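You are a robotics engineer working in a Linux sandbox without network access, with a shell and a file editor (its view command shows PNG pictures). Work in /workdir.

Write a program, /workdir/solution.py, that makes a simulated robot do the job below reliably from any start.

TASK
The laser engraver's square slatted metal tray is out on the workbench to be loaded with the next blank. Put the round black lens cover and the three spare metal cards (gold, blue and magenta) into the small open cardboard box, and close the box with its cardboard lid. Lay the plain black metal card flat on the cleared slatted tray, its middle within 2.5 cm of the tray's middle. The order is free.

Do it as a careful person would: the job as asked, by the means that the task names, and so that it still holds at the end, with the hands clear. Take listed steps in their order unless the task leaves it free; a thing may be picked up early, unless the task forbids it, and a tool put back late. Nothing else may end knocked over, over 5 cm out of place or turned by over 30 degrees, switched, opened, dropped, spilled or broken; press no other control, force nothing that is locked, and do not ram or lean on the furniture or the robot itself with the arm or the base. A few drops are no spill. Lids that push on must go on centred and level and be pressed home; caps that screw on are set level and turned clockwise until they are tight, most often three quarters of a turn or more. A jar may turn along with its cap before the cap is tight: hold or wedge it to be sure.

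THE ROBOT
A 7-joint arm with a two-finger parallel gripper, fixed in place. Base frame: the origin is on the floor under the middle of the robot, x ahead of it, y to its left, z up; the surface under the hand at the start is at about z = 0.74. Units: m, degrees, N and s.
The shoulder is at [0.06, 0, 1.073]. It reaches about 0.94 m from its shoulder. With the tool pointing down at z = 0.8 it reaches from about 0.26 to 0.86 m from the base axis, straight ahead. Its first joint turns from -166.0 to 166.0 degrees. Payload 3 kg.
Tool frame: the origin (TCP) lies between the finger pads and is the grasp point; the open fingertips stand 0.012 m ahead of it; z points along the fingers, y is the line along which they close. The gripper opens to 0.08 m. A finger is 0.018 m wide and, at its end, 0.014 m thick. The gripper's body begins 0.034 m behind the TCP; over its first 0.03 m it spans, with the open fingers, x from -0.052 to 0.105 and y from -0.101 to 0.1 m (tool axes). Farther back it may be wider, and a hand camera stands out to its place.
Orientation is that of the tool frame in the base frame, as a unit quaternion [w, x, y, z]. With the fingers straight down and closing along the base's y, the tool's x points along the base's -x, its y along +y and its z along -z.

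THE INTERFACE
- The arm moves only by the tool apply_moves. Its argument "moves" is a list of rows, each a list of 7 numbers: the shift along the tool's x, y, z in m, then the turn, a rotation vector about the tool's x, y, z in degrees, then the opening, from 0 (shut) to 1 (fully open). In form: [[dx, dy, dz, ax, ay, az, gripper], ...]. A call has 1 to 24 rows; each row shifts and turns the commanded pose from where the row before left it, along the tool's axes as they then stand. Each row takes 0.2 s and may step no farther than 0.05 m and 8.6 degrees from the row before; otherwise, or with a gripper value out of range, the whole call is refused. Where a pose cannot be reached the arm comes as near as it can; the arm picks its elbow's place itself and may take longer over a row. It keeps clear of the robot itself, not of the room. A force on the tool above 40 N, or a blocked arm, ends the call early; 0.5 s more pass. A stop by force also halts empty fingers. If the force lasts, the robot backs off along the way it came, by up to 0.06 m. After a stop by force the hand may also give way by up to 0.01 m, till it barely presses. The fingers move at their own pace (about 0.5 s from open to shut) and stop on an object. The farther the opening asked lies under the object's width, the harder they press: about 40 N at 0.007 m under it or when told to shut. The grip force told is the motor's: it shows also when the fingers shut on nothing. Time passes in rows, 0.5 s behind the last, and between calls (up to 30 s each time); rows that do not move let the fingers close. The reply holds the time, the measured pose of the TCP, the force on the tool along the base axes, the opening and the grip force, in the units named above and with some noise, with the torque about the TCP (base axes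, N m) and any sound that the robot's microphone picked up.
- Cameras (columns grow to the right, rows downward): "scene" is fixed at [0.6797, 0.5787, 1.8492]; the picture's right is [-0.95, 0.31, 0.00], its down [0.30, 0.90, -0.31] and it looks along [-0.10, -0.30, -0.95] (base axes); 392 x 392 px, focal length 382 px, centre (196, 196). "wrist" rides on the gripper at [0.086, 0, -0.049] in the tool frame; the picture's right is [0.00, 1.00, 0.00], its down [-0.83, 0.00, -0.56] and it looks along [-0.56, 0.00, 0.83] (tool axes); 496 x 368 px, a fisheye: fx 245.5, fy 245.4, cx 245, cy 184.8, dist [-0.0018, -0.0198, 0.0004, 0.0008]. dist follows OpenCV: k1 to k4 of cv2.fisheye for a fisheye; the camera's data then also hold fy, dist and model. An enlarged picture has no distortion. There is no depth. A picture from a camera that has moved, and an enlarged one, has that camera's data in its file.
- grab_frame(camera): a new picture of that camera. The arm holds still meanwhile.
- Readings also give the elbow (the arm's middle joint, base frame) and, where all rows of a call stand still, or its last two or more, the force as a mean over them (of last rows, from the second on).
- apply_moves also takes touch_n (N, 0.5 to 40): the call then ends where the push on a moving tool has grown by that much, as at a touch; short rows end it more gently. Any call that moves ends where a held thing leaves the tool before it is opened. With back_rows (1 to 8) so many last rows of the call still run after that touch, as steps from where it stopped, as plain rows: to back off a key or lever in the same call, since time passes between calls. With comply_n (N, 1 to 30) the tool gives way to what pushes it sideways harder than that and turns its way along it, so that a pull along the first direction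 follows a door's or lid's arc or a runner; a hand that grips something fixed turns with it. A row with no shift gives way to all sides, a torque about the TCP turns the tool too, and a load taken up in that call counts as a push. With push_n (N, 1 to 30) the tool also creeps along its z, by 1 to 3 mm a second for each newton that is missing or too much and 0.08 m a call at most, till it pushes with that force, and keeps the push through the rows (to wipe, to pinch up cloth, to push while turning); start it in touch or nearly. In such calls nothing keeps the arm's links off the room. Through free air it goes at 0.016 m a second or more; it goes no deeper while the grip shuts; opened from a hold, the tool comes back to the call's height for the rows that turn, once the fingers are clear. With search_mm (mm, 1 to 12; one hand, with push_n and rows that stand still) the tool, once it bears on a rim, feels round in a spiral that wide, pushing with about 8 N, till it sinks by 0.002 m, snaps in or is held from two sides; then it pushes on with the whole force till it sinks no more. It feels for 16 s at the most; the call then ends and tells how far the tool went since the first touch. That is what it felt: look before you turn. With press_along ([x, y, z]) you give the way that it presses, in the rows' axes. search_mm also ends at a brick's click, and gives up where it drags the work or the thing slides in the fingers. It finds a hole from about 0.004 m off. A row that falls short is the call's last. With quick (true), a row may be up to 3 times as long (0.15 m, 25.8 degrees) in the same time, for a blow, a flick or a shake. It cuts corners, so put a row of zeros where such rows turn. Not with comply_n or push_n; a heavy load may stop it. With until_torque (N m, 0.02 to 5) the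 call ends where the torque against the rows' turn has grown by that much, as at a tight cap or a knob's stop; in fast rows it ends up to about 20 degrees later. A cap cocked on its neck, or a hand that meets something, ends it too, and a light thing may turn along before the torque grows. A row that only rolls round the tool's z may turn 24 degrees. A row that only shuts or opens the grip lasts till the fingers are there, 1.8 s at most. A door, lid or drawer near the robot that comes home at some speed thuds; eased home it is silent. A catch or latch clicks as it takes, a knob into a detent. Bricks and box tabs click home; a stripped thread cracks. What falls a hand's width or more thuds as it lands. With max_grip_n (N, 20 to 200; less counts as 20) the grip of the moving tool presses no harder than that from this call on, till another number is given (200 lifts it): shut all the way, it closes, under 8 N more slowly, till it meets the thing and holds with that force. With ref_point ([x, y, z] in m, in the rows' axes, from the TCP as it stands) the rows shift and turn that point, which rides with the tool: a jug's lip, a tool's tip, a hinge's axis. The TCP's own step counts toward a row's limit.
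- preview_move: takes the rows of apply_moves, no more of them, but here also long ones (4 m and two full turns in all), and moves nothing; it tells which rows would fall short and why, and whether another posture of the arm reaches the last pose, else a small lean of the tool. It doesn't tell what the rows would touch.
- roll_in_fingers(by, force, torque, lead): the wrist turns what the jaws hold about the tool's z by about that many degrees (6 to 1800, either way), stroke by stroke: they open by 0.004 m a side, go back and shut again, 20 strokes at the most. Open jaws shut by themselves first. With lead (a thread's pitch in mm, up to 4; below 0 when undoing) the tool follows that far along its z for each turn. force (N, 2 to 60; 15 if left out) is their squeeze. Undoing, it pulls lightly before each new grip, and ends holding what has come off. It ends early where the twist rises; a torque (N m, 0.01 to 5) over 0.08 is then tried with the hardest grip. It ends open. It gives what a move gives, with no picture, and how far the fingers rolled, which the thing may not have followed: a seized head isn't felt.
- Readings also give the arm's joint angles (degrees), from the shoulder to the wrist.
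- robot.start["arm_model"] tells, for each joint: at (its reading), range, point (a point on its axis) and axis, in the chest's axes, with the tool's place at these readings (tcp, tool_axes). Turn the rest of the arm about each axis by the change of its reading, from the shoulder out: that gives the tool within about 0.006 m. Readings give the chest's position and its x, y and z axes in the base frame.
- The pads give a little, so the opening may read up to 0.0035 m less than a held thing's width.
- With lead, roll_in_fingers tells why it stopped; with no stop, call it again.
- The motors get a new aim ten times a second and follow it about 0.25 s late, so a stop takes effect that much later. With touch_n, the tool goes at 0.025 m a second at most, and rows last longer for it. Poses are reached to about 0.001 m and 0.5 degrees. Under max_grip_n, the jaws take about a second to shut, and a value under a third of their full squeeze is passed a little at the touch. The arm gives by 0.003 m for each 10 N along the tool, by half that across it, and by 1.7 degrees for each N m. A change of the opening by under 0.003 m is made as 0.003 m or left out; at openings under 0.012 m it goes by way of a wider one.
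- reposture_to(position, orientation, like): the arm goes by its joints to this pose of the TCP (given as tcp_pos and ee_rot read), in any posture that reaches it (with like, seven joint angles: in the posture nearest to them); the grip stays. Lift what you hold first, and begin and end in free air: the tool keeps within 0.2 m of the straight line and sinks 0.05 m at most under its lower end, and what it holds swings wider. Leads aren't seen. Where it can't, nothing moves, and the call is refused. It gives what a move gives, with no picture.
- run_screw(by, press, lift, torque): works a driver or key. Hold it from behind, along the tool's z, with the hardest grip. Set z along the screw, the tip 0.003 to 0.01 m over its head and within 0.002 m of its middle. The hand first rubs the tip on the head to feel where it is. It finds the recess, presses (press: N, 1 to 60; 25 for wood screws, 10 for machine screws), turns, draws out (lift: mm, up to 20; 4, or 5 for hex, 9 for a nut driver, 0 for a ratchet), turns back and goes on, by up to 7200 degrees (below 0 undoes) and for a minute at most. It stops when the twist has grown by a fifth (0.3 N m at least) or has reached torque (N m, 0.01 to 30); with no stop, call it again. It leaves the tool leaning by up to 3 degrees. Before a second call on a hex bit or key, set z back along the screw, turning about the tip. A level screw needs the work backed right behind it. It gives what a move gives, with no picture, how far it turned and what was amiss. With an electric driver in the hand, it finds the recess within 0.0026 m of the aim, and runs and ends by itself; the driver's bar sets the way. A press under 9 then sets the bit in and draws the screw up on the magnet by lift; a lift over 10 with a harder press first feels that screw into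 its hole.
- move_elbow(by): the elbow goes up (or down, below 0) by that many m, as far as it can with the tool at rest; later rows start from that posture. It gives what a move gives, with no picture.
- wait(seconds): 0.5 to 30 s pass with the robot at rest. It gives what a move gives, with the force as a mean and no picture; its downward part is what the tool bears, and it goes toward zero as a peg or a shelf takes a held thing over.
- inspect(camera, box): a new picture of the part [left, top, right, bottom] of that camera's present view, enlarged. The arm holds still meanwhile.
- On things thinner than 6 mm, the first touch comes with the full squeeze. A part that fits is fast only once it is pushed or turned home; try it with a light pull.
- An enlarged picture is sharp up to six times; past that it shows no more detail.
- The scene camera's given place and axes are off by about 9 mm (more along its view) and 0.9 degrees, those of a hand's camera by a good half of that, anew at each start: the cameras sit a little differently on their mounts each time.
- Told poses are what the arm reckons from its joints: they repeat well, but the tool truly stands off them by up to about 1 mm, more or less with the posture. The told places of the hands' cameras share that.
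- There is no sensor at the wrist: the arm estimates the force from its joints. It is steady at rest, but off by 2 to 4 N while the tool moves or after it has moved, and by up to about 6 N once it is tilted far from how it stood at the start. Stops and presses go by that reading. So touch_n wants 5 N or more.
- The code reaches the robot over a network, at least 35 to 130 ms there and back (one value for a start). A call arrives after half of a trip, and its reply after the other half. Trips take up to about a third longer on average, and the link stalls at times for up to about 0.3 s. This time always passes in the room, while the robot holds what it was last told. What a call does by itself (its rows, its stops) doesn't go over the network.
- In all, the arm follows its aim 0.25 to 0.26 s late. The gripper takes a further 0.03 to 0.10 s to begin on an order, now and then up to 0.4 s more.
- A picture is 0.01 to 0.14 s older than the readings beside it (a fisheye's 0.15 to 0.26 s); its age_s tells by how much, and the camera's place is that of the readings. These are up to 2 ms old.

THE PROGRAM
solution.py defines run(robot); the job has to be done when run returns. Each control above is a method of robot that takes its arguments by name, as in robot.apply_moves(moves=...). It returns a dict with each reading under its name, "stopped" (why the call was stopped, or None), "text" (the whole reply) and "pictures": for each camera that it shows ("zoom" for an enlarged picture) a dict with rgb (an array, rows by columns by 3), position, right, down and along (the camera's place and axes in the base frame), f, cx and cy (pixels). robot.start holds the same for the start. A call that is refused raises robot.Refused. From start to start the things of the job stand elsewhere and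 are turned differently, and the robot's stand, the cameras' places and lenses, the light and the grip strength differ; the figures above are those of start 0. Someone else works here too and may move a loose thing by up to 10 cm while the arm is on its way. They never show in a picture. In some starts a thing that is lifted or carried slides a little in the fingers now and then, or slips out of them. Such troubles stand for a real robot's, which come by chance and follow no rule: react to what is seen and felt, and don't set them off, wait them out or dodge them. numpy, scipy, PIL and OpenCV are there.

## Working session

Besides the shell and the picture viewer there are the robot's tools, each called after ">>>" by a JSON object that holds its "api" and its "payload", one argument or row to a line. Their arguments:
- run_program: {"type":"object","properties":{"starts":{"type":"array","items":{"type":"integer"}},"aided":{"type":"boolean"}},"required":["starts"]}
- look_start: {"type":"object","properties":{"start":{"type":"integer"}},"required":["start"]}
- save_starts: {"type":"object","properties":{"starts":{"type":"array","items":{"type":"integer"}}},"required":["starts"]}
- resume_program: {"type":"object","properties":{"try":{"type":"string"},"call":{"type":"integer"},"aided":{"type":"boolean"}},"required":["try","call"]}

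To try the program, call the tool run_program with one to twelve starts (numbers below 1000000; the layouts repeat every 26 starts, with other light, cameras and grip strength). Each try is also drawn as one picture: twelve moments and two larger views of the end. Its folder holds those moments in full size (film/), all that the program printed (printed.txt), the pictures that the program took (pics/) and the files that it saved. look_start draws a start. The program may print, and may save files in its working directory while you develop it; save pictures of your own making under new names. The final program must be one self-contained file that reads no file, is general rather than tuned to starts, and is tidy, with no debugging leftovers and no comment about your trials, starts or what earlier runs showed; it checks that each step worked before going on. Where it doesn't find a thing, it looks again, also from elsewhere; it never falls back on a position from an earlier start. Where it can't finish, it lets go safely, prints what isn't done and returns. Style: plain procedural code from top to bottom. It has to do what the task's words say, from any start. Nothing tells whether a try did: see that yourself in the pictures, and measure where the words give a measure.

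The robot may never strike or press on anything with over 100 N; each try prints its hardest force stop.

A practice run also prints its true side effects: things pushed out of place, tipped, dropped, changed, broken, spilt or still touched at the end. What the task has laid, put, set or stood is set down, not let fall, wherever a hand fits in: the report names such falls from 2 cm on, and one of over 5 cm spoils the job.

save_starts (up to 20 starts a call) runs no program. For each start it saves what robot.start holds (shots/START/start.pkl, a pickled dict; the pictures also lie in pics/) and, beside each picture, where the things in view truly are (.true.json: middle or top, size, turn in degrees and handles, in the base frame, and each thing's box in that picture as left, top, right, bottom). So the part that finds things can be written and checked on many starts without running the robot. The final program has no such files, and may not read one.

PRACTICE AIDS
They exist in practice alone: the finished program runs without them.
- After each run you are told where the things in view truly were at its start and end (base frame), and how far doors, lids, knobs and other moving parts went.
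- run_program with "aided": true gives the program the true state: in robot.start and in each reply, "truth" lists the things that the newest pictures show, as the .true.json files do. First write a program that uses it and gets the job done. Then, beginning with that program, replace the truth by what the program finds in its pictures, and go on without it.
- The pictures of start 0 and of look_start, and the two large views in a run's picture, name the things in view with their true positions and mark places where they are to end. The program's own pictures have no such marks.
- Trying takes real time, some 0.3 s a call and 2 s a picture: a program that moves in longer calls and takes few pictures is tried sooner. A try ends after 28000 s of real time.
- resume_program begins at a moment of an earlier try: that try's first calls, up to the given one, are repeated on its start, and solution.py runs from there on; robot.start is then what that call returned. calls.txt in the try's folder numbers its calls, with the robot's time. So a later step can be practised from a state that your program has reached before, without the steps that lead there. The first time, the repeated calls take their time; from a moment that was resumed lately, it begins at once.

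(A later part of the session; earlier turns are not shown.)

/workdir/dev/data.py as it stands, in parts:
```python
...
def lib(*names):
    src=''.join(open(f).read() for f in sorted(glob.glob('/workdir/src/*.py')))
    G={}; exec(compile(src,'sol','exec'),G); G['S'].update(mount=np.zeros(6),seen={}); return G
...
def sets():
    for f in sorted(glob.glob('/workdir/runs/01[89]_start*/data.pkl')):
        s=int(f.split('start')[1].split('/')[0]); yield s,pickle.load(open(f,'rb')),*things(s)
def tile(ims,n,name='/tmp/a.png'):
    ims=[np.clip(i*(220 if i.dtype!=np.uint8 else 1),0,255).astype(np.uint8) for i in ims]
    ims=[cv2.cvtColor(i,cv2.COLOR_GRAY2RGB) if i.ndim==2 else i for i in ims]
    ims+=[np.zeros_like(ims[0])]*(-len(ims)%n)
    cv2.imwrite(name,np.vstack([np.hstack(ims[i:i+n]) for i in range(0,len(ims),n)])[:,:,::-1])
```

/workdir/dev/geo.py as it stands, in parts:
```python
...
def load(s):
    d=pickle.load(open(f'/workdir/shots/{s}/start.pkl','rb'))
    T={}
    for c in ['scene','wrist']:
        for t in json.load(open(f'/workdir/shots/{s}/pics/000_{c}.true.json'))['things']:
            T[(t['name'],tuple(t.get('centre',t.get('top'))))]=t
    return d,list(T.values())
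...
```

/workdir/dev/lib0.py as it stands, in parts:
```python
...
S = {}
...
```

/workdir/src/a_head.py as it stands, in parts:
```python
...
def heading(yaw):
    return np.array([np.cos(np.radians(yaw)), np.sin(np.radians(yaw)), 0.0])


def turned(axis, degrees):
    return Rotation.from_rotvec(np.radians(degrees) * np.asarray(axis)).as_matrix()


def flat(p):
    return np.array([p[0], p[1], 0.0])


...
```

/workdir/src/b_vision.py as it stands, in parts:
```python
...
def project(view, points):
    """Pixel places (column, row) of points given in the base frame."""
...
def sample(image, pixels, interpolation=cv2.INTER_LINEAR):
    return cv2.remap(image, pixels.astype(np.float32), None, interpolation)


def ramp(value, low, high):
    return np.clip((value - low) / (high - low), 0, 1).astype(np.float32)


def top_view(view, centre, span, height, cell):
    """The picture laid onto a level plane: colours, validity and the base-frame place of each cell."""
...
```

View /tmp/a.png

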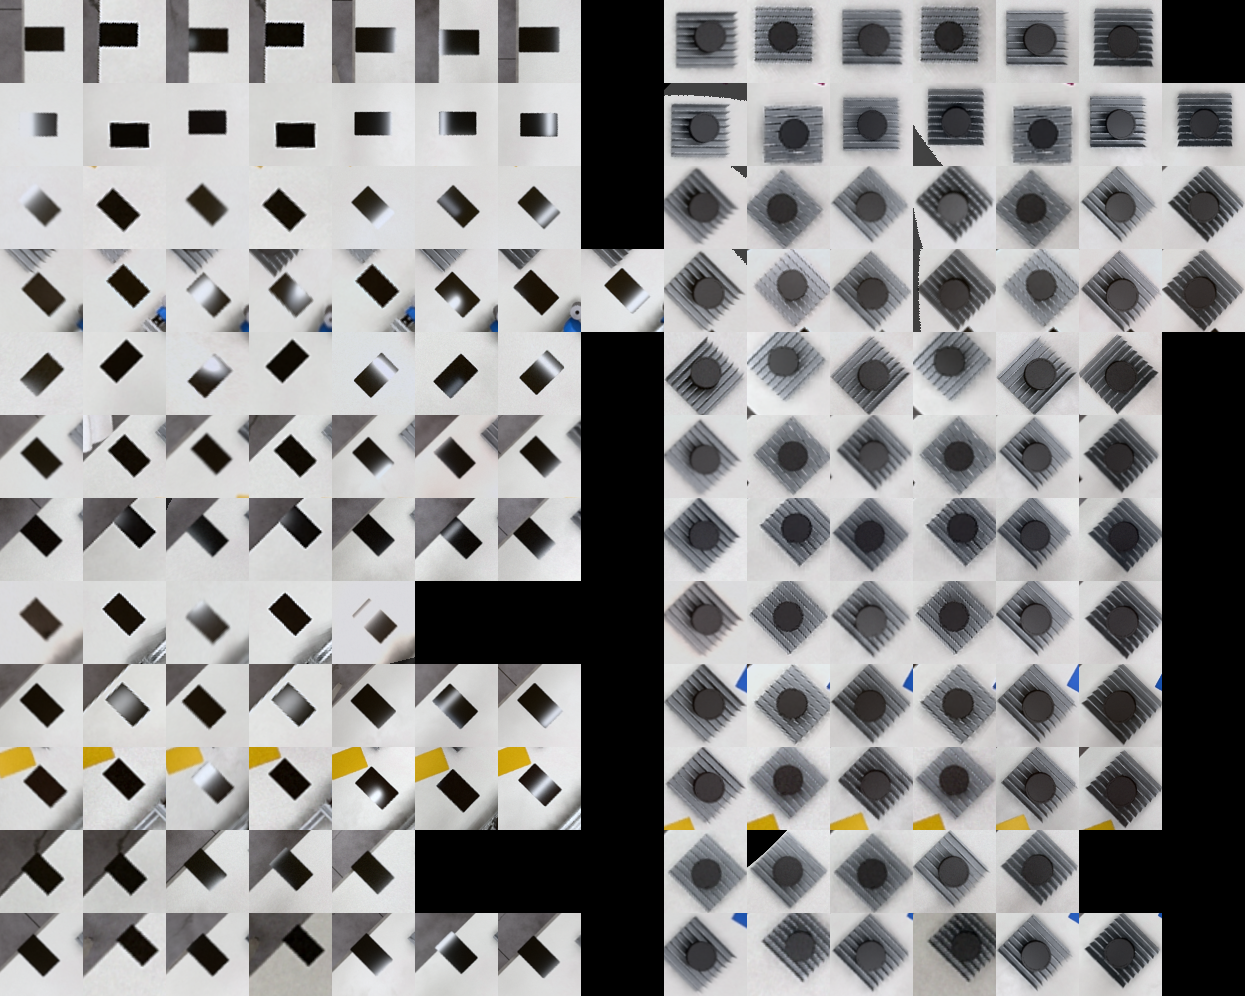

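```bash
cd /workdir; cat > src/c_spot.py <<'EOF'
def disc(metres, cell):
    return cv2.getStructuringElement(cv2.MORPH_ELLIPSE, (int(metres / cell) | 1,) * 2)


def roughness(grey, cell):
    """How fast the brightness changes, per millimetre."""
    grey = cv2.GaussianBlur(grey, (0, 0), 0.0012 / cell)
    return np.hypot(*np.gradient(grey)) * (0.001 / cell)


def likeness(name, rgb, cell):
    """For each cell of a top view, how much it looks like that thing, from 0 to 1."""
    hue, saturation, value = cv2.split(cv2.cvtColor(rgb, cv2.COLOR_RGB2HSV))
    if name in HUES:
        low, high = HUES[name]
        return (ramp(hue, low - 4, low) * ramp(hue, high + 4, high) * ramp(saturation, 0.18, 0.34)
                * ramp(value, 0.06, 0.14))
    colourless = ramp(saturation * value, 0.25, 0.15)
    if name == 'black card':
        return colourless * ramp(value, 0.42, 0.2)
    if name == 'cover':
        return colourless * ramp(value, 0.7, 0.5) * ramp(roughness(value, cell), 0.012, 0.004)
    return colourless * ramp(cv2.morphologyEx(value, cv2.MORPH_OPEN, disc(0.014, cell)), 0.85, 0.65)


def stencil(name, yaw, cell):
    """Weights that give the mean within a thing's outline less the mean just outside it."""
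    length, width, _ = SIZE[name]
    margin = 0.02 if length > 0.1 else 0.01
    reach = int((np.hypot(length, width) / 2 + 1.5 * margin) / cell)
    x, y = cell * np.mgrid[-reach:reach + 1, -reach:reach + 1][::-1]
    c, s, _ = heading(yaw)
    beyond = np.maximum(np.abs(c * x + s * y) - length / 2, np.abs(c * y - s * x) - width / 2)
    if name == 'cover':
        beyond = np.hypot(x, y) - length / 2 + 0.002
    inside = ramp(beyond, cell / 2, -cell / 2)
    ring = ramp(beyond, margin + cell / 2, margin - cell / 2) - inside
    if name == 'box':
        inside *= beyond > -0.02
    return inside / inside.sum() - ring / ring.sum()


def spot(name, views, centre, span, cell, floor=BENCH):
    """The best matches of a thing that lies on that floor, as (score, place, yaw), best first."""
    height = floor + SIZE[name][2] * (0.7 if name in ('box', 'tray') else 1)
    layers = []
    for view in views:
        rgb, valid, places = top_view(view, centre, span + SIZE[name][0], height, cell)
        layers.append(np.where(valid > 0, likeness(name, rgb, cell), -1))
    layer = np.max(layers, 0)
    layer[layer < 0] = 0.3
    yaws = np.arange(0, {'cover': 1}.get(name, 180 if name in CARDS else 90), 2 if cell < 0.003 else 10)
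    scores = np.array([cv2.filter2D(layer, -1, stencil(name, yaw, cell)) for yaw in yaws])
    best = scores.max(0)
    best[np.linalg.norm(places[..., :2] - centre[:2], axis=2) > span] = 0
    found = []
    for _ in range(4):
        at = np.unravel_index(best.argmax(), best.shape)
        found.append((float(best[at]), flat(places[at]), float(yaws[scores[:, at[0], at[1]].argmax()])))
        best[np.linalg.norm(places - places[at], axis=2) < 0.08] = 0
    return found


def is_plain(view, place, yaw):
    """Whether a cardboard square shows one even face, as the lid does and the open box does not."""
    x, y = np.meshgrid(np.linspace(-0.058, 0.058, 24), np.linspace(-0.058, 0.058, 24))
    points = place + x[..., None] * heading(yaw) + y[..., None] * heading(yaw + 90) + UP * (BENCH + 0.018)
    shade = np.log(sample(view['rgb'], project(view, points))[..., 0] + 0.05)
    terms = np.c_[np.ones(x.size), x.ravel(), y.ravel()]
    return np.mean(np.abs(shade.ravel() - terms @ np.linalg.lstsq(terms, shade.ravel(), rcond=None)[0]))


def outline(view, centre, axes, size):
    """Points on the silhouette of a block in its own frame, with the edge's direction and the way outward."""
    eye, half = (view['position'] - centre) @ axes, np.array(size) / 2
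    points = []
    for along, signs in itertools.product(range(3), itertools.product((-1, 1), repeat=2)):
        across = [(along + 1) % 3, (along + 2) % 3]
        facing = signs * eye[across] > half[across]
        if facing[0] != facing[1]:
            outward = np.zeros(3)
            outward[across] = signs
            for step in np.arange(0.004 - half[along], half[along] - 0.003, 0.004):
                points.append([outward * half + np.eye(3)[along] * step, np.eye(3)[along], outward])
    return np.moveaxis(np.array(points), 1, 0)


def cardboard_edges(view, centre, axes, size, reach):
    """Silhouette points of a cardboard block, their normals in the picture, where the edge is seen along those,
    and how many points were in view."""
    points, along, outward = outline(view, centre, axes, size)
    pixels, ahead, outside = (project(view, centre + (points + 1e-4 * way) @ axes.T) for way in (0, along, outward))
    normals = (ahead - pixels)[:, ::-1] * (1, -1)
    normals /= np.linalg.norm(normals, axis=1, keepdims=True) + 1e-12
    normals *= np.sign(np.sum(normals * (outside - pixels), 1, keepdims=True))
    offsets = np.arange(-reach - 3, reach + 3.1, 0.5)
    lines = pixels[:, None] + offsets[:, None] * normals[:, None]
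    rgb = sample(view['rgb'], lines)
    tint = ((rgb[..., 0] - rgb[..., 2]) / (rgb.sum(2) + 0.1)).clip(0, 0.25)
    tint *= (rgb[..., 1] > rgb[..., 2] - 0.05)
    drop = cv2.filter2D(tint, -1, np.array([[1, 2, 3, 3, 2, 0, -2, -3, -3, -2, -1]]) / 11)[:, 5:-5]
    peak = (drop * np.linspace(1, 1, drop.shape[1]))[:, 1:-1].argmax(1) + 1
    before, at, after = (drop[np.arange(len(peak)), peak + k] for k in (-1, 0, 1))
    shift = offsets[5 + peak] + 0.25 * np.clip((before - after) / np.minimum(before - 2 * at + after, -1e-6), -1, 1)
    in_view = sample(view['valid'], pixels[:, None], cv2.INTER_NEAREST)[:, 0] > 0
    keep = in_view & (at > 0.06)
    return points[keep], normals[keep], (np.sum(pixels * normals, 1) + shift)[keep], in_view.sum()


def fit_block(views, size, pose_of, start, leeway, reaches=(14, 7, 3, 2), with_mount=False):
    """Fit pose_of(values) -> (centre, axes) to a cardboard block's outline, and the camera's mount too if asked.
    Gives the values and the share of the visible outline that agrees."""
    count, mount = len(start), S['mount']
    first = np.r_[start, mount] if with_mount else np.array(start, float)
    scale = np.r_[leeway, [0.006] * 3, [0.012] * 3] if with_mount else np.array(leeway, float)

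    def misses(steps, edges):
        values = first + steps * scale
        S['mount'] = values[count:] if with_mount else mount
        centre, axes = pose_of(values[:count])
        return np.concatenate([np.sum(project(view, centre + points @ axes.T) * normals, 1) - seen
                               for view, (points, normals, seen, _) in zip(views, edges)] + [steps])

    steps, miss, edges = np.zeros(len(first)), [], []
    for reach in reaches:
        edges = [cardboard_edges(view, *pose_of((first + steps * scale)[:count]), size, reach) for view in views]
        steps = least_squares(misses, steps, args=(edges,), loss='cauchy', f_scale=reach / 4, max_nfev=20).x
        miss = misses(steps, edges)[:-len(steps)]
    return (first + steps * scale)[:count], np.sum(np.abs(miss) < 1) / max(30, sum(edge[3] for edge in edges))


def fit_standing(name, views, place, yaw, **options):
    """The exact (place, yaw) of the box or the lid standing on the bench, and how well its outline agrees."""
    def pose_of(values):
        return flat(values) + UP * (BENCH + SIZE[name][2] / 2), turned(UP, values[2])

    values, agreement = fit_block(views, SIZE[name], pose_of, [*place[:2], yaw], (0.02, 0.02, 10), **options)
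    return flat(values), values[2], agreement


EOF
cat > dev/t1.py <<'EOF'
from data import *
import time
G=lib(); np.set_printoptions(precision=1,suppress=True,linewidth=170)
for s,D,T,ta in sets():
    G['S']['mount']=np.zeros(6); t0=time.time()
    V=[G['make_view'](d['cam']) for d in D]
    tag=lambda n:[v for v,d in zip(V,D) if d['tag']==n]
    cal=tag('cal'); sc,p,y=G['spot']('lid',cal[:1],T['lid'][0],.1,.002)[0]
    p0,y0,a0=G['fit_standing']('lid',cal[:1],p,y)
    p,y,a=G['fit_standing']('lid',cal,p0,y0,with_mount=True,reaches=(20,10,5,3,2))
    m=G['S']['mount']; e=lambda k,p,y,per=90:np.r_[(p-T[k][0])[:2]*1000,(y-T[k][1]+per/2)%per-per/2]
    sb,pb,yb=G['spot']('box',tag('box'),T['box'][0],.1,.002)[0]; pb2,yb2,ab=G['fit_standing']('box',tag('box'),pb,yb)
    wrong=G['fit_standing']('lid',tag('box'),pb,yb)[2],G['fit_standing']('box',cal[:1],p,y)[2]
    print(s,'mount',m[:3]*1000,np.degrees(m[3:]),'lid %.2f %.2f %.2f'%(sc,a0,a),e('lid',p,y),'box %.2f %.2f'%(sb,ab),e('box',pb,yb),e('box',pb2,yb2),'wrong %.2f %.2f'%wrong,'plain %.3f %.3f'%(G['is_plain'](cal[0],p,y),G['is_plain'](tag('box')[0],pb,yb)),'%.1fs'%(time.time()-t0))
    pickle.dump(m,open(f'/tmp/mount{s}.pkl','wb'))
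EOF
cd dev; python3 t1.py
```

```text
109 mount [4.7 3.7 8.8] [ 1.  -0.1  1.1] lid 0.82 0.51 0.99 [ 1.1 -0.6 -0.8] box 0.74 1.00 [ 2.  0. -1.] [ 1.7 -0.6 -1. ] wrong 0.50 0.48 plain 0.031 0.180 1.1s
104 mount [  4.7   2.2 -12.6] [-0.2 -1.1  1. ] lid 0.93 0.49 1.00 [ 0.9 -0.8 -1.5] box 0.69 1.00 [6. 0. 0.] [ 4.2 -0.2 -1.4] wrong 0.48 0.49 plain 0.023 0.175 1.1s
105 mount [-0.3  1.2 -6. ] [-0.5  0.  -0.3] lid 0.96 0.50 0.99 [1.2 0.2 0.9] box 0.72 1.00 [4. 4. 1.] [1.8 0.9 0.6] wrong 0.48 0.45 plain 0.021 0.192 1.1s
106 mount [-1.5 -6.4  5.3] [ 0.2 -0.   0.2] lid 0.80 0.50 0.99 [ 0.8 -0.3 -0.7] box 0.72 0.99 [2. 0. 0.] [ 1.  -0.7 -0.1] wrong 0.48 0.44 plain 0.029 0.172 1.0s
111 mount [-6.5  0.3  2.7] [1.  0.6 0.1] lid 0.84 0.51 0.87 [ 1.   0.2 -0.3] box 0.78 0.71 [2. 0. 1.] [-0.5  1.5  0.2] wrong 0.49 0.50 plain 0.023 0.180 1.0s
117 mount [ -1.1  -3.9 -15.1] [-0.5  0.2  0.7] lid 0.93 0.49 1.00 [-1.1  1.4  0.6] box 0.75 0.83 [2. 4. 1.] [-0.7  0.7  0.7] wrong 0.49 0.51 plain 0.021 0.170 1.1s
119 mount [-4.8  9.8 -3.9] [-0.2  0.9 -0.4] lid 0.95 0.49 0.92 [-0.3  0.4  1.1] box 0.74 0.95 [2. 2. 0.] [1.5 2.3 0.6] wrong 0.48 0.46 plain 0.035 0.192 1.0s
120 mount [2.8 2.3 8.8] [-0.8 -0.4 -0.2] lid 0.91 1.00 0.97 [ 0.9  0.7 -0.3] box 0.68 1.00 [-6.  2.  0.] [ 4.9  5.2 -0.1] wrong 0.51 0.47 plain 0.024 0.156 1.2s
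122 mount [ 0.8 -1.9  8.4] [-0.2 -0.2  0.6] lid 0.80 0.50 1.00 [ 1.2 -1.  -0.9] box 0.74 0.93 [2. 2. 0.] [ 0.7 -0.4 -1.3] wrong 0.48 0.49 plain 0.031 0.173 1.0s
124 mount [ 1.2  4.4 -5.9] [1.1 1.1 0.1] lid 0.95 0.56 0.86 [ 0.1 -0.8 -0.8] box 0.70 1.00 [2. 2. 0.] [ 0.  -0.3  0. ] wrong 0.47 0.46 plain 0.031 0.169 1.3s
125 mount [-2.   2.5 -1.6] [ 0.  -0.2  0.2] lid 0.95 0.64 0.93 [ 1.1 -0.7 -0.5] box 0.76 0.95 [ 4.  0. -1.] [ 0.4 -1.5 -0.3] wrong 0.48 0.46 plain 0.023 0.169 1.3s
129 mount [-5.   5.3 -9.1] [ 0.9 -0.   0.2] lid 0.96 0.50 0.91 [ 0.8 -0.  -0.1] box 0.71 1.00 [ 0.  2. -1.] [0.8 3.3 0. ] wrong 0.47 0.46 plain 0.025 0.182 1.0s
```

```bash
cd /workdir/dev; cat > t2.py <<'EOF'
from data import *
import time
G=lib(); np.set_printoptions(precision=0,suppress=True,linewidth=170)
for s,D,T,ta in sets():
    G['S']['mount']=pickle.load(open(f'/tmp/mount{s}.pkl','rb')); t0=time.time()
    V=[G['make_view'](d['cam']) for d in D]
    tag=lambda n:[v for v,d in zip(V,D) if d['tag']==n]
    out=''
    for k in ('magenta card','blue card','gold card','black card','cover','tray'):
        vs=tag('cover') if k in('cover','tray') else [v for v,d in zip(V,D) if d['tag']=='card' and np.linalg.norm(np.array(d['tcp'][:2])-T[k][0][:2])<.13]
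        if k in ('magenta card','blue card','gold card'): vs=[min(vs,key=lambda v:np.linalg.norm(v['position'][:2]+.15*G['heading'](G['bearing'](T[k][0]))[:2]-T[k][0][:2]))]
        out+=' |'+k[:3]
        for sub in ([vs[:1],vs] if k=='black card' else [[v] for v in vs]):
            r=G['spot'](k,sub,T[k][0]+[.0107,.0031,0],.13,.0015,.755 if k=='cover' else .74); sc,p,y=r[0]
            out+=' %.2f/%.2f e%.0f'%(sc,r[1][0],np.linalg.norm(p-T[k][0])*1000)+(',%d'%((y-T[k][1]+45)%90-45) if k!='cover' else '')
    print(s,out,'%.0fs'%(time.time()-t0))
EOF
python3 t2.py
```

```text
109  |mag 0.95/0.00 e0,0 |blu 0.95/0.00 e2,-1 |gol 0.94/0.10 e3,-1 |bla 0.74/0.02 e2,-2 0.96/0.14 e0,-2 |cov 0.73/0.06 e0 0.73/0.06 e4 |tra 0.88/0.11 e3,0 0.90/0.13 e6,0 3s
104  |mag 0.95/0.00 e2,-2 |blu 0.95/0.00 e0,-1 |gol 0.93/0.00 e2,-3 |bla 0.72/0.00 e13,-2 0.94/0.00 e2,-2 |cov 0.76/0.04 e3 0.71/0.12 e3 |tra 0.89/0.13 e5,-2 0.90/0.14 e4,-2 3s
105  |mag 0.94/0.00 e2,0 |blu 0.94/0.00 e2,1 |gol 0.93/0.00 e0,0 |bla 0.51/0.00 e23,3 0.89/0.00 e2,-1 |cov 0.79/0.05 e2 0.79/0.01 e2 |tra 0.89/0.12 e4,-1 0.93/0.14 e3,1 3s
106  |mag 0.95/0.00 e1,-1 |blu 0.96/0.02 e4,0 |gol 0.94/0.10 e1,0 |bla 0.64/0.37 e2,-1 0.93/0.41 e2,-1 |cov 0.78/0.40 e2 0.69/0.52 e3 |tra 0.84/0.19 e6,1 0.90/0.24 e4,1 3s
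111  |mag 0.95/0.00 e4,-1 |blu 0.95/0.00 e3,0 |gol 0.96/0.10 e3,0 |bla 0.43/0.02 e2,-1 0.90/0.09 e1,-1 |cov 0.72/0.06 e2 0.72/0.07 e2 |tra 0.89/0.09 e7,1 0.95/0.14 e5,1 3s
117  |mag 0.95/0.00 e1,1 |blu 0.95/0.00 e3,-1 |gol 0.93/0.00 e2,1 |bla 0.64/0.26 e5,-3 0.93/0.42 e2,1 |cov 0.78/0.14 e4 0.76/0.39 e2 |tra 0.87/0.18 e7,-1 0.88/0.14 e3,1 4s
119  |mag 0.95/0.00 e0,0 |blu 0.95/0.00 e1,0 |gol 0.93/0.00 e2,1 |bla 0.93/0.12 e2,1 0.94/0.29 e2,1 |cov 0.77/0.05 e2 0.76/0.05 e2 |tra 0.85/0.16 e5,1 0.87/0.13 e2,1 3s
120  |mag 0.95/0.00 e2,-1 |blu 0.95/0.00 e2,0 |gol 0.95/0.00 e3,1 |bla 0.25/0.10 e26,-5 0.25/0.10 e26,-5 |cov 0.76/0.04 e1 0.77/0.04 e3 |tra 0.88/0.12 e7,-1 0.93/0.14 e2,-1 3s
122  |mag 0.97/0.00 e2,-2 |blu 0.95/0.00 e1,-1 |gol 0.94/0.00 e2,-1 |bla 0.87/0.03 e2,-1 0.93/0.13 e0,-1 |cov 0.77/0.05 e1 0.67/0.05 e2 |tra 0.88/0.11 e4,-1 0.86/0.13 e3,-1 3s
124  |mag 0.95/0.00 e2,-1 |blu 0.96/0.00 e5,1 |gol 0.95/0.00 e3,0 |bla 0.64/0.31 e1,-1 0.94/0.51 e1,-1 |cov 0.75/0.36 e1 0.65/0.49 e0 |tra 0.84/0.11 e6,1 0.85/0.17 e4,-1 3s
125  |mag 0.95/0.00 e0,0 |blu 0.95/0.00 e3,1 |gol 0.94/0.06 e1,1 |bla 0.76/0.07 e5,-1 0.90/0.36 e1,-1 |cov 0.76/0.02 e1 0.78/0.01 e3 |tra 0.88/0.12 e4,1 0.93/0.14 e4,-1 4s
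129  |mag 0.96/0.00 e1,0 |blu 0.94/0.01 e2,1 |gol 0.96/0.00 e0,0 |bla 0.75/0.09 e9,-1 0.93/0.28 e0,-1 |cov 0.75/0.08 e2 0.71/0.06 e3 |tra 0.90/0.11 e6,-1 0.94/0.14 e8,1 3s
```

```bash
cd /workdir/dev; cat > t3.py <<'EOF'
from data import *
import time
G=lib()
for s,D,T,ta in sets():
    G['S']['mount']=np.zeros(6); t0=time.time()
    V=[G['make_view'](d['cam']) for d in D]
    vs=[v for v,d in zip(V,D) if d['tag'] in('sweep','scene0')]
    sc=vs[0]; aim=G['bearing'](sc['position']+sc['axes'][:,2]*(.74-sc['position'][2])/sc['axes'][2,2])
    c=G['SHOULDER']+G['heading'](aim)*.45
    out=''
    for k in ('magenta card','blue card','gold card','black card','cover','tray','lid','box'):
        tr=[];fa=[(0,0,0)]
        for v in vs:
            for sc,p,y in G['spot'](k,[v],c,.72,.004,.755 if k=='cover' else .74):
                if not .3<G['radius'](p)<.95: continue
                if k in('lid','box') and (G['is_plain'](v,p,y)<.08)!=(k=='lid'): continue
                d=np.linalg.norm(p-T[k][0])
                (tr if d<.045 else fa).append((sc,G['radius'](p),d))
        out+=' |%s %d:%.2f f%.2f(r%.2f)'%(k[:3],len(tr),max(tr+[(0,)])[0],*max(fa)[:2])
    print(s,out,'%.0fs'%(time.time()-t0))
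EOF
python3 t3.py
```

```text
109  |mag 4:0.89 f0.10(r0.35) |blu 3:0.88 f0.50(r0.86) |gol 3:0.87 f0.26(r0.59) |bla 3:0.92 f0.44(r0.59) |cov 4:0.80 f0.59(r0.59) |tra 4:0.90 f0.52(r0.93) |lid 3:0.89 f0.00(r0.00) |box 4:0.90 f0.31(r0.92) 5s
104  |mag 3:0.89 f0.10(r0.34) |blu 2:0.87 f0.41(r0.78) |gol 3:0.90 f0.10(r0.34) |bla 2:0.87 f0.53(r0.55) |cov 4:0.70 f0.59(r0.71) |tra 4:0.90 f0.53(r0.88) |lid 3:0.91 f0.22(r0.51) |box 3:0.80 f0.51(r0.87) 5s
105  |mag 3:0.88 f0.10(r0.34) |blu 3:0.88 f0.46(r0.85) |gol 3:0.89 f0.56(r0.77) |bla 2:0.82 f0.57(r0.60) |cov 4:0.77 f0.66(r0.45) |tra 4:0.88 f0.70(r0.31) |lid 3:0.91 f0.20(r0.74) |box 4:0.85 f0.42(r0.93) 5s
106  |mag 4:0.86 f0.10(r0.35) |blu 3:0.90 f0.49(r0.86) |gol 3:0.88 f0.31(r0.39) |bla 3:0.82 f0.56(r0.59) |cov 4:0.80 f0.59(r0.72) |tra 4:0.85 f0.46(r0.85) |lid 3:0.89 f0.00(r0.00) |box 3:0.82 f0.43(r0.40) 5s
111  |mag 4:0.90 f0.10(r0.87) |blu 3:0.91 f0.48(r0.88) |gol 3:0.90 f0.45(r0.78) |bla 3:0.85 f0.41(r0.90) |cov 4:0.78 f0.62(r0.76) |tra 4:0.87 f0.50(r0.94) |lid 3:0.84 f0.00(r0.00) |box 4:0.78 f0.48(r0.93) 5s
117  |mag 4:0.90 f0.10(r0.35) |blu 3:0.88 f0.41(r0.95) |gol 3:0.89 f0.55(r0.62) |bla 3:0.82 f0.54(r0.62) |cov 3:0.73 f0.58(r0.61) |tra 3:0.88 f0.47(r0.46) |lid 3:0.90 f0.00(r0.00) |box 4:0.88 f0.46(r0.93) 4s
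119  |mag 4:0.88 f0.10(r0.34) |blu 3:0.88 f0.42(r0.85) |gol 3:0.86 f0.10(r0.34) |bla 3:0.85 f0.56(r0.52) |cov 3:0.79 f0.58(r0.51) |tra 3:0.89 f0.62(r0.90) |lid 3:0.94 f0.00(r0.00) |box 4:0.91 f0.47(r0.89) 5s
120  |mag 4:0.89 f0.10(r0.34) |blu 3:0.93 f0.52(r0.94) |gol 3:0.88 f0.10(r0.34) |bla 3:0.85 f0.60(r0.65) |cov 4:0.79 f0.59(r0.83) |tra 4:0.88 f0.51(r0.36) |lid 3:0.89 f0.00(r0.00) |box 4:0.88 f0.49(r0.94) 5s
122  |mag 3:0.87 f0.10(r0.34) |blu 4:0.90 f0.49(r0.93) |gol 3:0.87 f0.36(r0.90) |bla 2:0.86 f0.54(r0.40) |cov 3:0.81 f0.54(r0.64) |tra 4:0.87 f0.52(r0.90) |lid 3:0.90 f0.00(r0.00) |box 4:0.88 f0.47(r0.91) 5s
124  |mag 4:0.92 f0.10(r0.34) |blu 4:0.88 f0.40(r0.87) |gol 3:0.91 f0.17(r0.93) |bla 3:0.83 f0.55(r0.62) |cov 3:0.74 f0.56(r0.78) |tra 3:0.90 f0.48(r0.91) |lid 3:0.94 f0.00(r0.00) |box 4:0.88 f0.45(r0.91) 5s
125  |mag 3:0.88 f0.10(r0.37) |blu 3:0.86 f0.45(r0.95) |gol 3:0.90 f0.32(r0.39) |bla 3:0.74 f0.66(r0.62) |cov 3:0.79 f0.57(r0.61) |tra 3:0.87 f0.89(r0.89) |lid 3:0.93 f0.00(r0.00) |box 4:0.87 f0.41(r0.88) 5s
129  |mag 4:0.88 f0.10(r0.94) |blu 4:0.90 f0.47(r0.87) |gol 3:0.87 f0.30(r0.60) |bla 3:0.83 f0.74(r0.77) |cov 4:0.75 f0.59(r0.75) |tra 4:0.89 f0.55(r0.87) |lid 3:0.90 f0.21(r0.60) |box 3:0.79 f0.48(r0.92) 5s
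```

```bash
cd /workdir; python3 - <<'EOF'
p='src/c_spot.py'; s=open(p).read()
s=s.replace('''    return colourless * ramp(cv2.morphologyEx(value, cv2.MORPH_OPEN, disc(0.014, cell)), 0.85, 0.65)
''','''    grey = colourless * ramp(cv2.morphologyEx(value, cv2.MORPH_OPEN, disc(0.014, cell)), 0.85, 0.65)
    striped = cv2.morphologyEx(ramp(roughness(value, cell), 0.003, 0.009), cv2.MORPH_CLOSE, disc(0.01, cell))
    return grey * striped if cell < 0.003 else grey
''').replace("if name == 'box':\n        inside *=","if name in ('box', 'tray'):\n        inside *=")
s=s.replace("peak = (drop * np.linspace(1, 1, drop.shape[1]))[:, 1:-1].argmax(1) + 1","peak = drop[:, 1:-1].argmax(1) + 1")
s=s.replace("    return np.mean(np.abs(shade.ravel() - terms @ np.linalg.lstsq(terms, shade.ravel(), rcond=None)[0]))","    return np.mean(np.abs(shade.ravel() - terms @ np.linalg.lstsq(terms, shade.ravel(), rcond=None)[0])) < 0.08")
s+='''def front_edge(views, ahead):
    """The bench's edge that faces the robot: the longest straight step from dark to bright, as (normal, offset)."""
    cell, points, slopes = 0.002, [], []
    for view in views:
        rgb, valid, places = top_view(view, view['position'], 0.4, BENCH, cell)
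        down, across = np.gradient(ramp(rgb.min(2), 0.45, 0.85))
        keep = (cv2.erode(valid, disc(0.01, cell)) > 0) & (np.hypot(down, across) > 0.03)
        points.append(places[keep])
        slopes.append(np.c_[across[keep], down[keep], 0 * down[keep]])
    points, slopes = np.vstack(points), np.vstack(slopes)
    lines = []
    for yaw in np.arange(ahead - 45, ahead + 45, 0.25):
        normal = heading(yaw)
        votes = np.bincount(np.round(1000 * (points @ normal + 2)).astype(int), slopes @ normal)
        votes = np.convolve(votes, [1, 2, 3, 4, 3, 2, 1], 'same')
        lines.append((votes.max(), yaw, votes.argmax() / 1000 - 2))
    _, yaw, offset = max(lines)
    return yaw, offset


def clutter(view, centre):
    """Places near the centre that are not bare bench, and those of them where something tall may stand."""
    cell = 0.003
    rgb, valid, places = top_view(view, centre, 0.3, BENCH, cell)
    _, saturation, value = cv2.split(cv2.cvtColor(rgb, cv2.COLOR_RGB2HSV))
    coloured = (saturation > 0.3) & (value > 0.15)
    busy = (coloured | (value < 0.45) | (roughness(value, cell) > 0.012)) & (cv2.erode(valid, disc(0.012, cell)) > 0)
    low = cv2.dilate(coloured.astype(np.uint8), disc(0.03, cell)) > 0
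    for name in ('tray', 'black card', 'cover'):
        if name in S['seen']:
            place, yaw = S['seen'][name]
            low |= (np.abs((places - place) @ turned(UP, yaw))[..., :2] < np.array(SIZE[name][:2]) / 2 + 0.02).all(2)
    inside = places @ heading(S['edge'][0]) - S['edge'][1]
    return places[busy & (inside > 0.006)], places[busy & ~low & (inside > 0.03)]


'''
open(p,'w').write(s)
EOF
cd dev; sed -i "s/(G\['is_plain'\](v,p,y)<.08)/G['is_plain'](v,p,y)/" t3.py; cat > t4.py <<'EOF'
from data import *
import time
G=lib(); ims=[]
for s,D,T,ta in sets():
    G['S']['mount']=pickle.load(open(f'/tmp/mount{s}.pkl','rb')); t0=time.time()
    V=[G['make_view'](d['cam']) for d in D]
    tag=lambda *n:[v for v,d in zip(V,D) if d['tag'] in n]
    sc=V[0]; aim=G['bearing'](sc['position']+sc['axes'][:,2]*(.74-sc['position'][2])/sc['axes'][2,2])
    ex=G['heading'](ta); fr=round(T['cover'][0]@ex-.13,2); P=T['lid'][0]-ex*(T['lid'][0]@ex-fr)
    out=''
    for vs in (tag('sweep'),tag('cal'),tag('sweep','cal')):
        y,o=G['front_edge'](vs,aim); out+=' | %.2f %.1fmm'%(y-ta,(o-P@G['heading'](y))*1000)
    G['S']['edge']=(y,o); G['S']['seen']={k:T[k] for k in ('tray','black card')}
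    for v in tag('cover'):
        r=G['spot']('tray',[v],T['tray'][0],.13,.0015); out+=' tray %.2f e%.0f'%(r[0][0],np.linalg.norm(r[0][1]-T['tray'][0])*1000)
    print(s,'aim %d'%(aim-ta),out,'%.1fs'%(time.time()-t0))
    for k in ('gold card','blue card'):
        c=T[k][0]; v=min(tag('card'),key=lambda v:np.linalg.norm(v['position'][:2]+.15*G['heading'](G['bearing'](c))[:2]-c[:2]))
        busy,tall=G['clutter'](v,c); im,ok,pl=G['top_view'](v,c,.3,.74,.003); im=im*(.3+.7*ok[...,None])
        for pts,col in ((busy,(0,1,0)),(tall,(1,0,0))):
            ij=np.round((pts-pl[0,0])[:,:2]/.003).astype(int); im[ij[:,1],ij[:,0]]=im[ij[:,1],ij[:,0]]*.4+np.array(col)*.6
        ims.append(im)
tile(ims,6)
EOF
python3 t4.py
```

```text
109 aim 6  | -0.85 -3.5mm | -0.85 0.5mm | -0.35 0.5mm tray 0.83 e3 tray 0.90 e5 1.8s
104 aim 28  | -0.63 -4.2mm | -1.13 -0.2mm | -0.38 -0.8mm tray 0.85 e5 tray 0.90 e4 1.6s
105 aim 12  | 0.17 -0.2mm | -27.83 323.7mm | 0.17 -0.2mm tray 0.82 e4 tray 0.93 e3 1.6s
106 aim 22  | 0.05 -0.8mm | -0.45 -1.7mm | 0.05 -0.8mm tray 0.79 e6 tray 0.91 e5 1.8s
111 aim 6  | 0.19 -6.2mm | 34.94 101.3mm | 0.19 -6.2mm tray 0.83 e7 tray 0.94 e5 1.8s
117 aim 3  | -0.08 -2.4mm | 0.42 -1.1mm | -0.08 -2.4mm tray 0.80 e7 tray 0.88 e1 1.8s
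119 aim 9  | 0.12 -1.4mm | -16.38 320.3mm | 0.12 -1.4mm tray 0.82 e3 tray 0.88 e2 1.8s
120 aim 8  | -0.21 0.1mm | -0.46 -1.0mm | -0.21 0.1mm tray 0.80 e8 tray 0.92 e2 1.5s
122 aim 8  | -0.32 -1.7mm | -1.07 -0.5mm | -0.32 -0.7mm tray 0.83 e4 tray 0.87 e3 1.3s
124 aim 5  | -0.17 -8.6mm | -0.17 -1.6mm | 0.08 -6.7mm tray 0.83 e6 tray 0.85 e4 1.2s
125 aim -3  | -0.02 -3.2mm | -0.27 -1.9mm | 0.23 -0.4mm tray 0.83 e5 tray 0.92 e5 1.4s
129 aim 8  | 0.24 -2.8mm | 0.24 0.2mm | 0.24 -1.8mm tray 0.86 e6 tray 0.93 e7 1.7s
```

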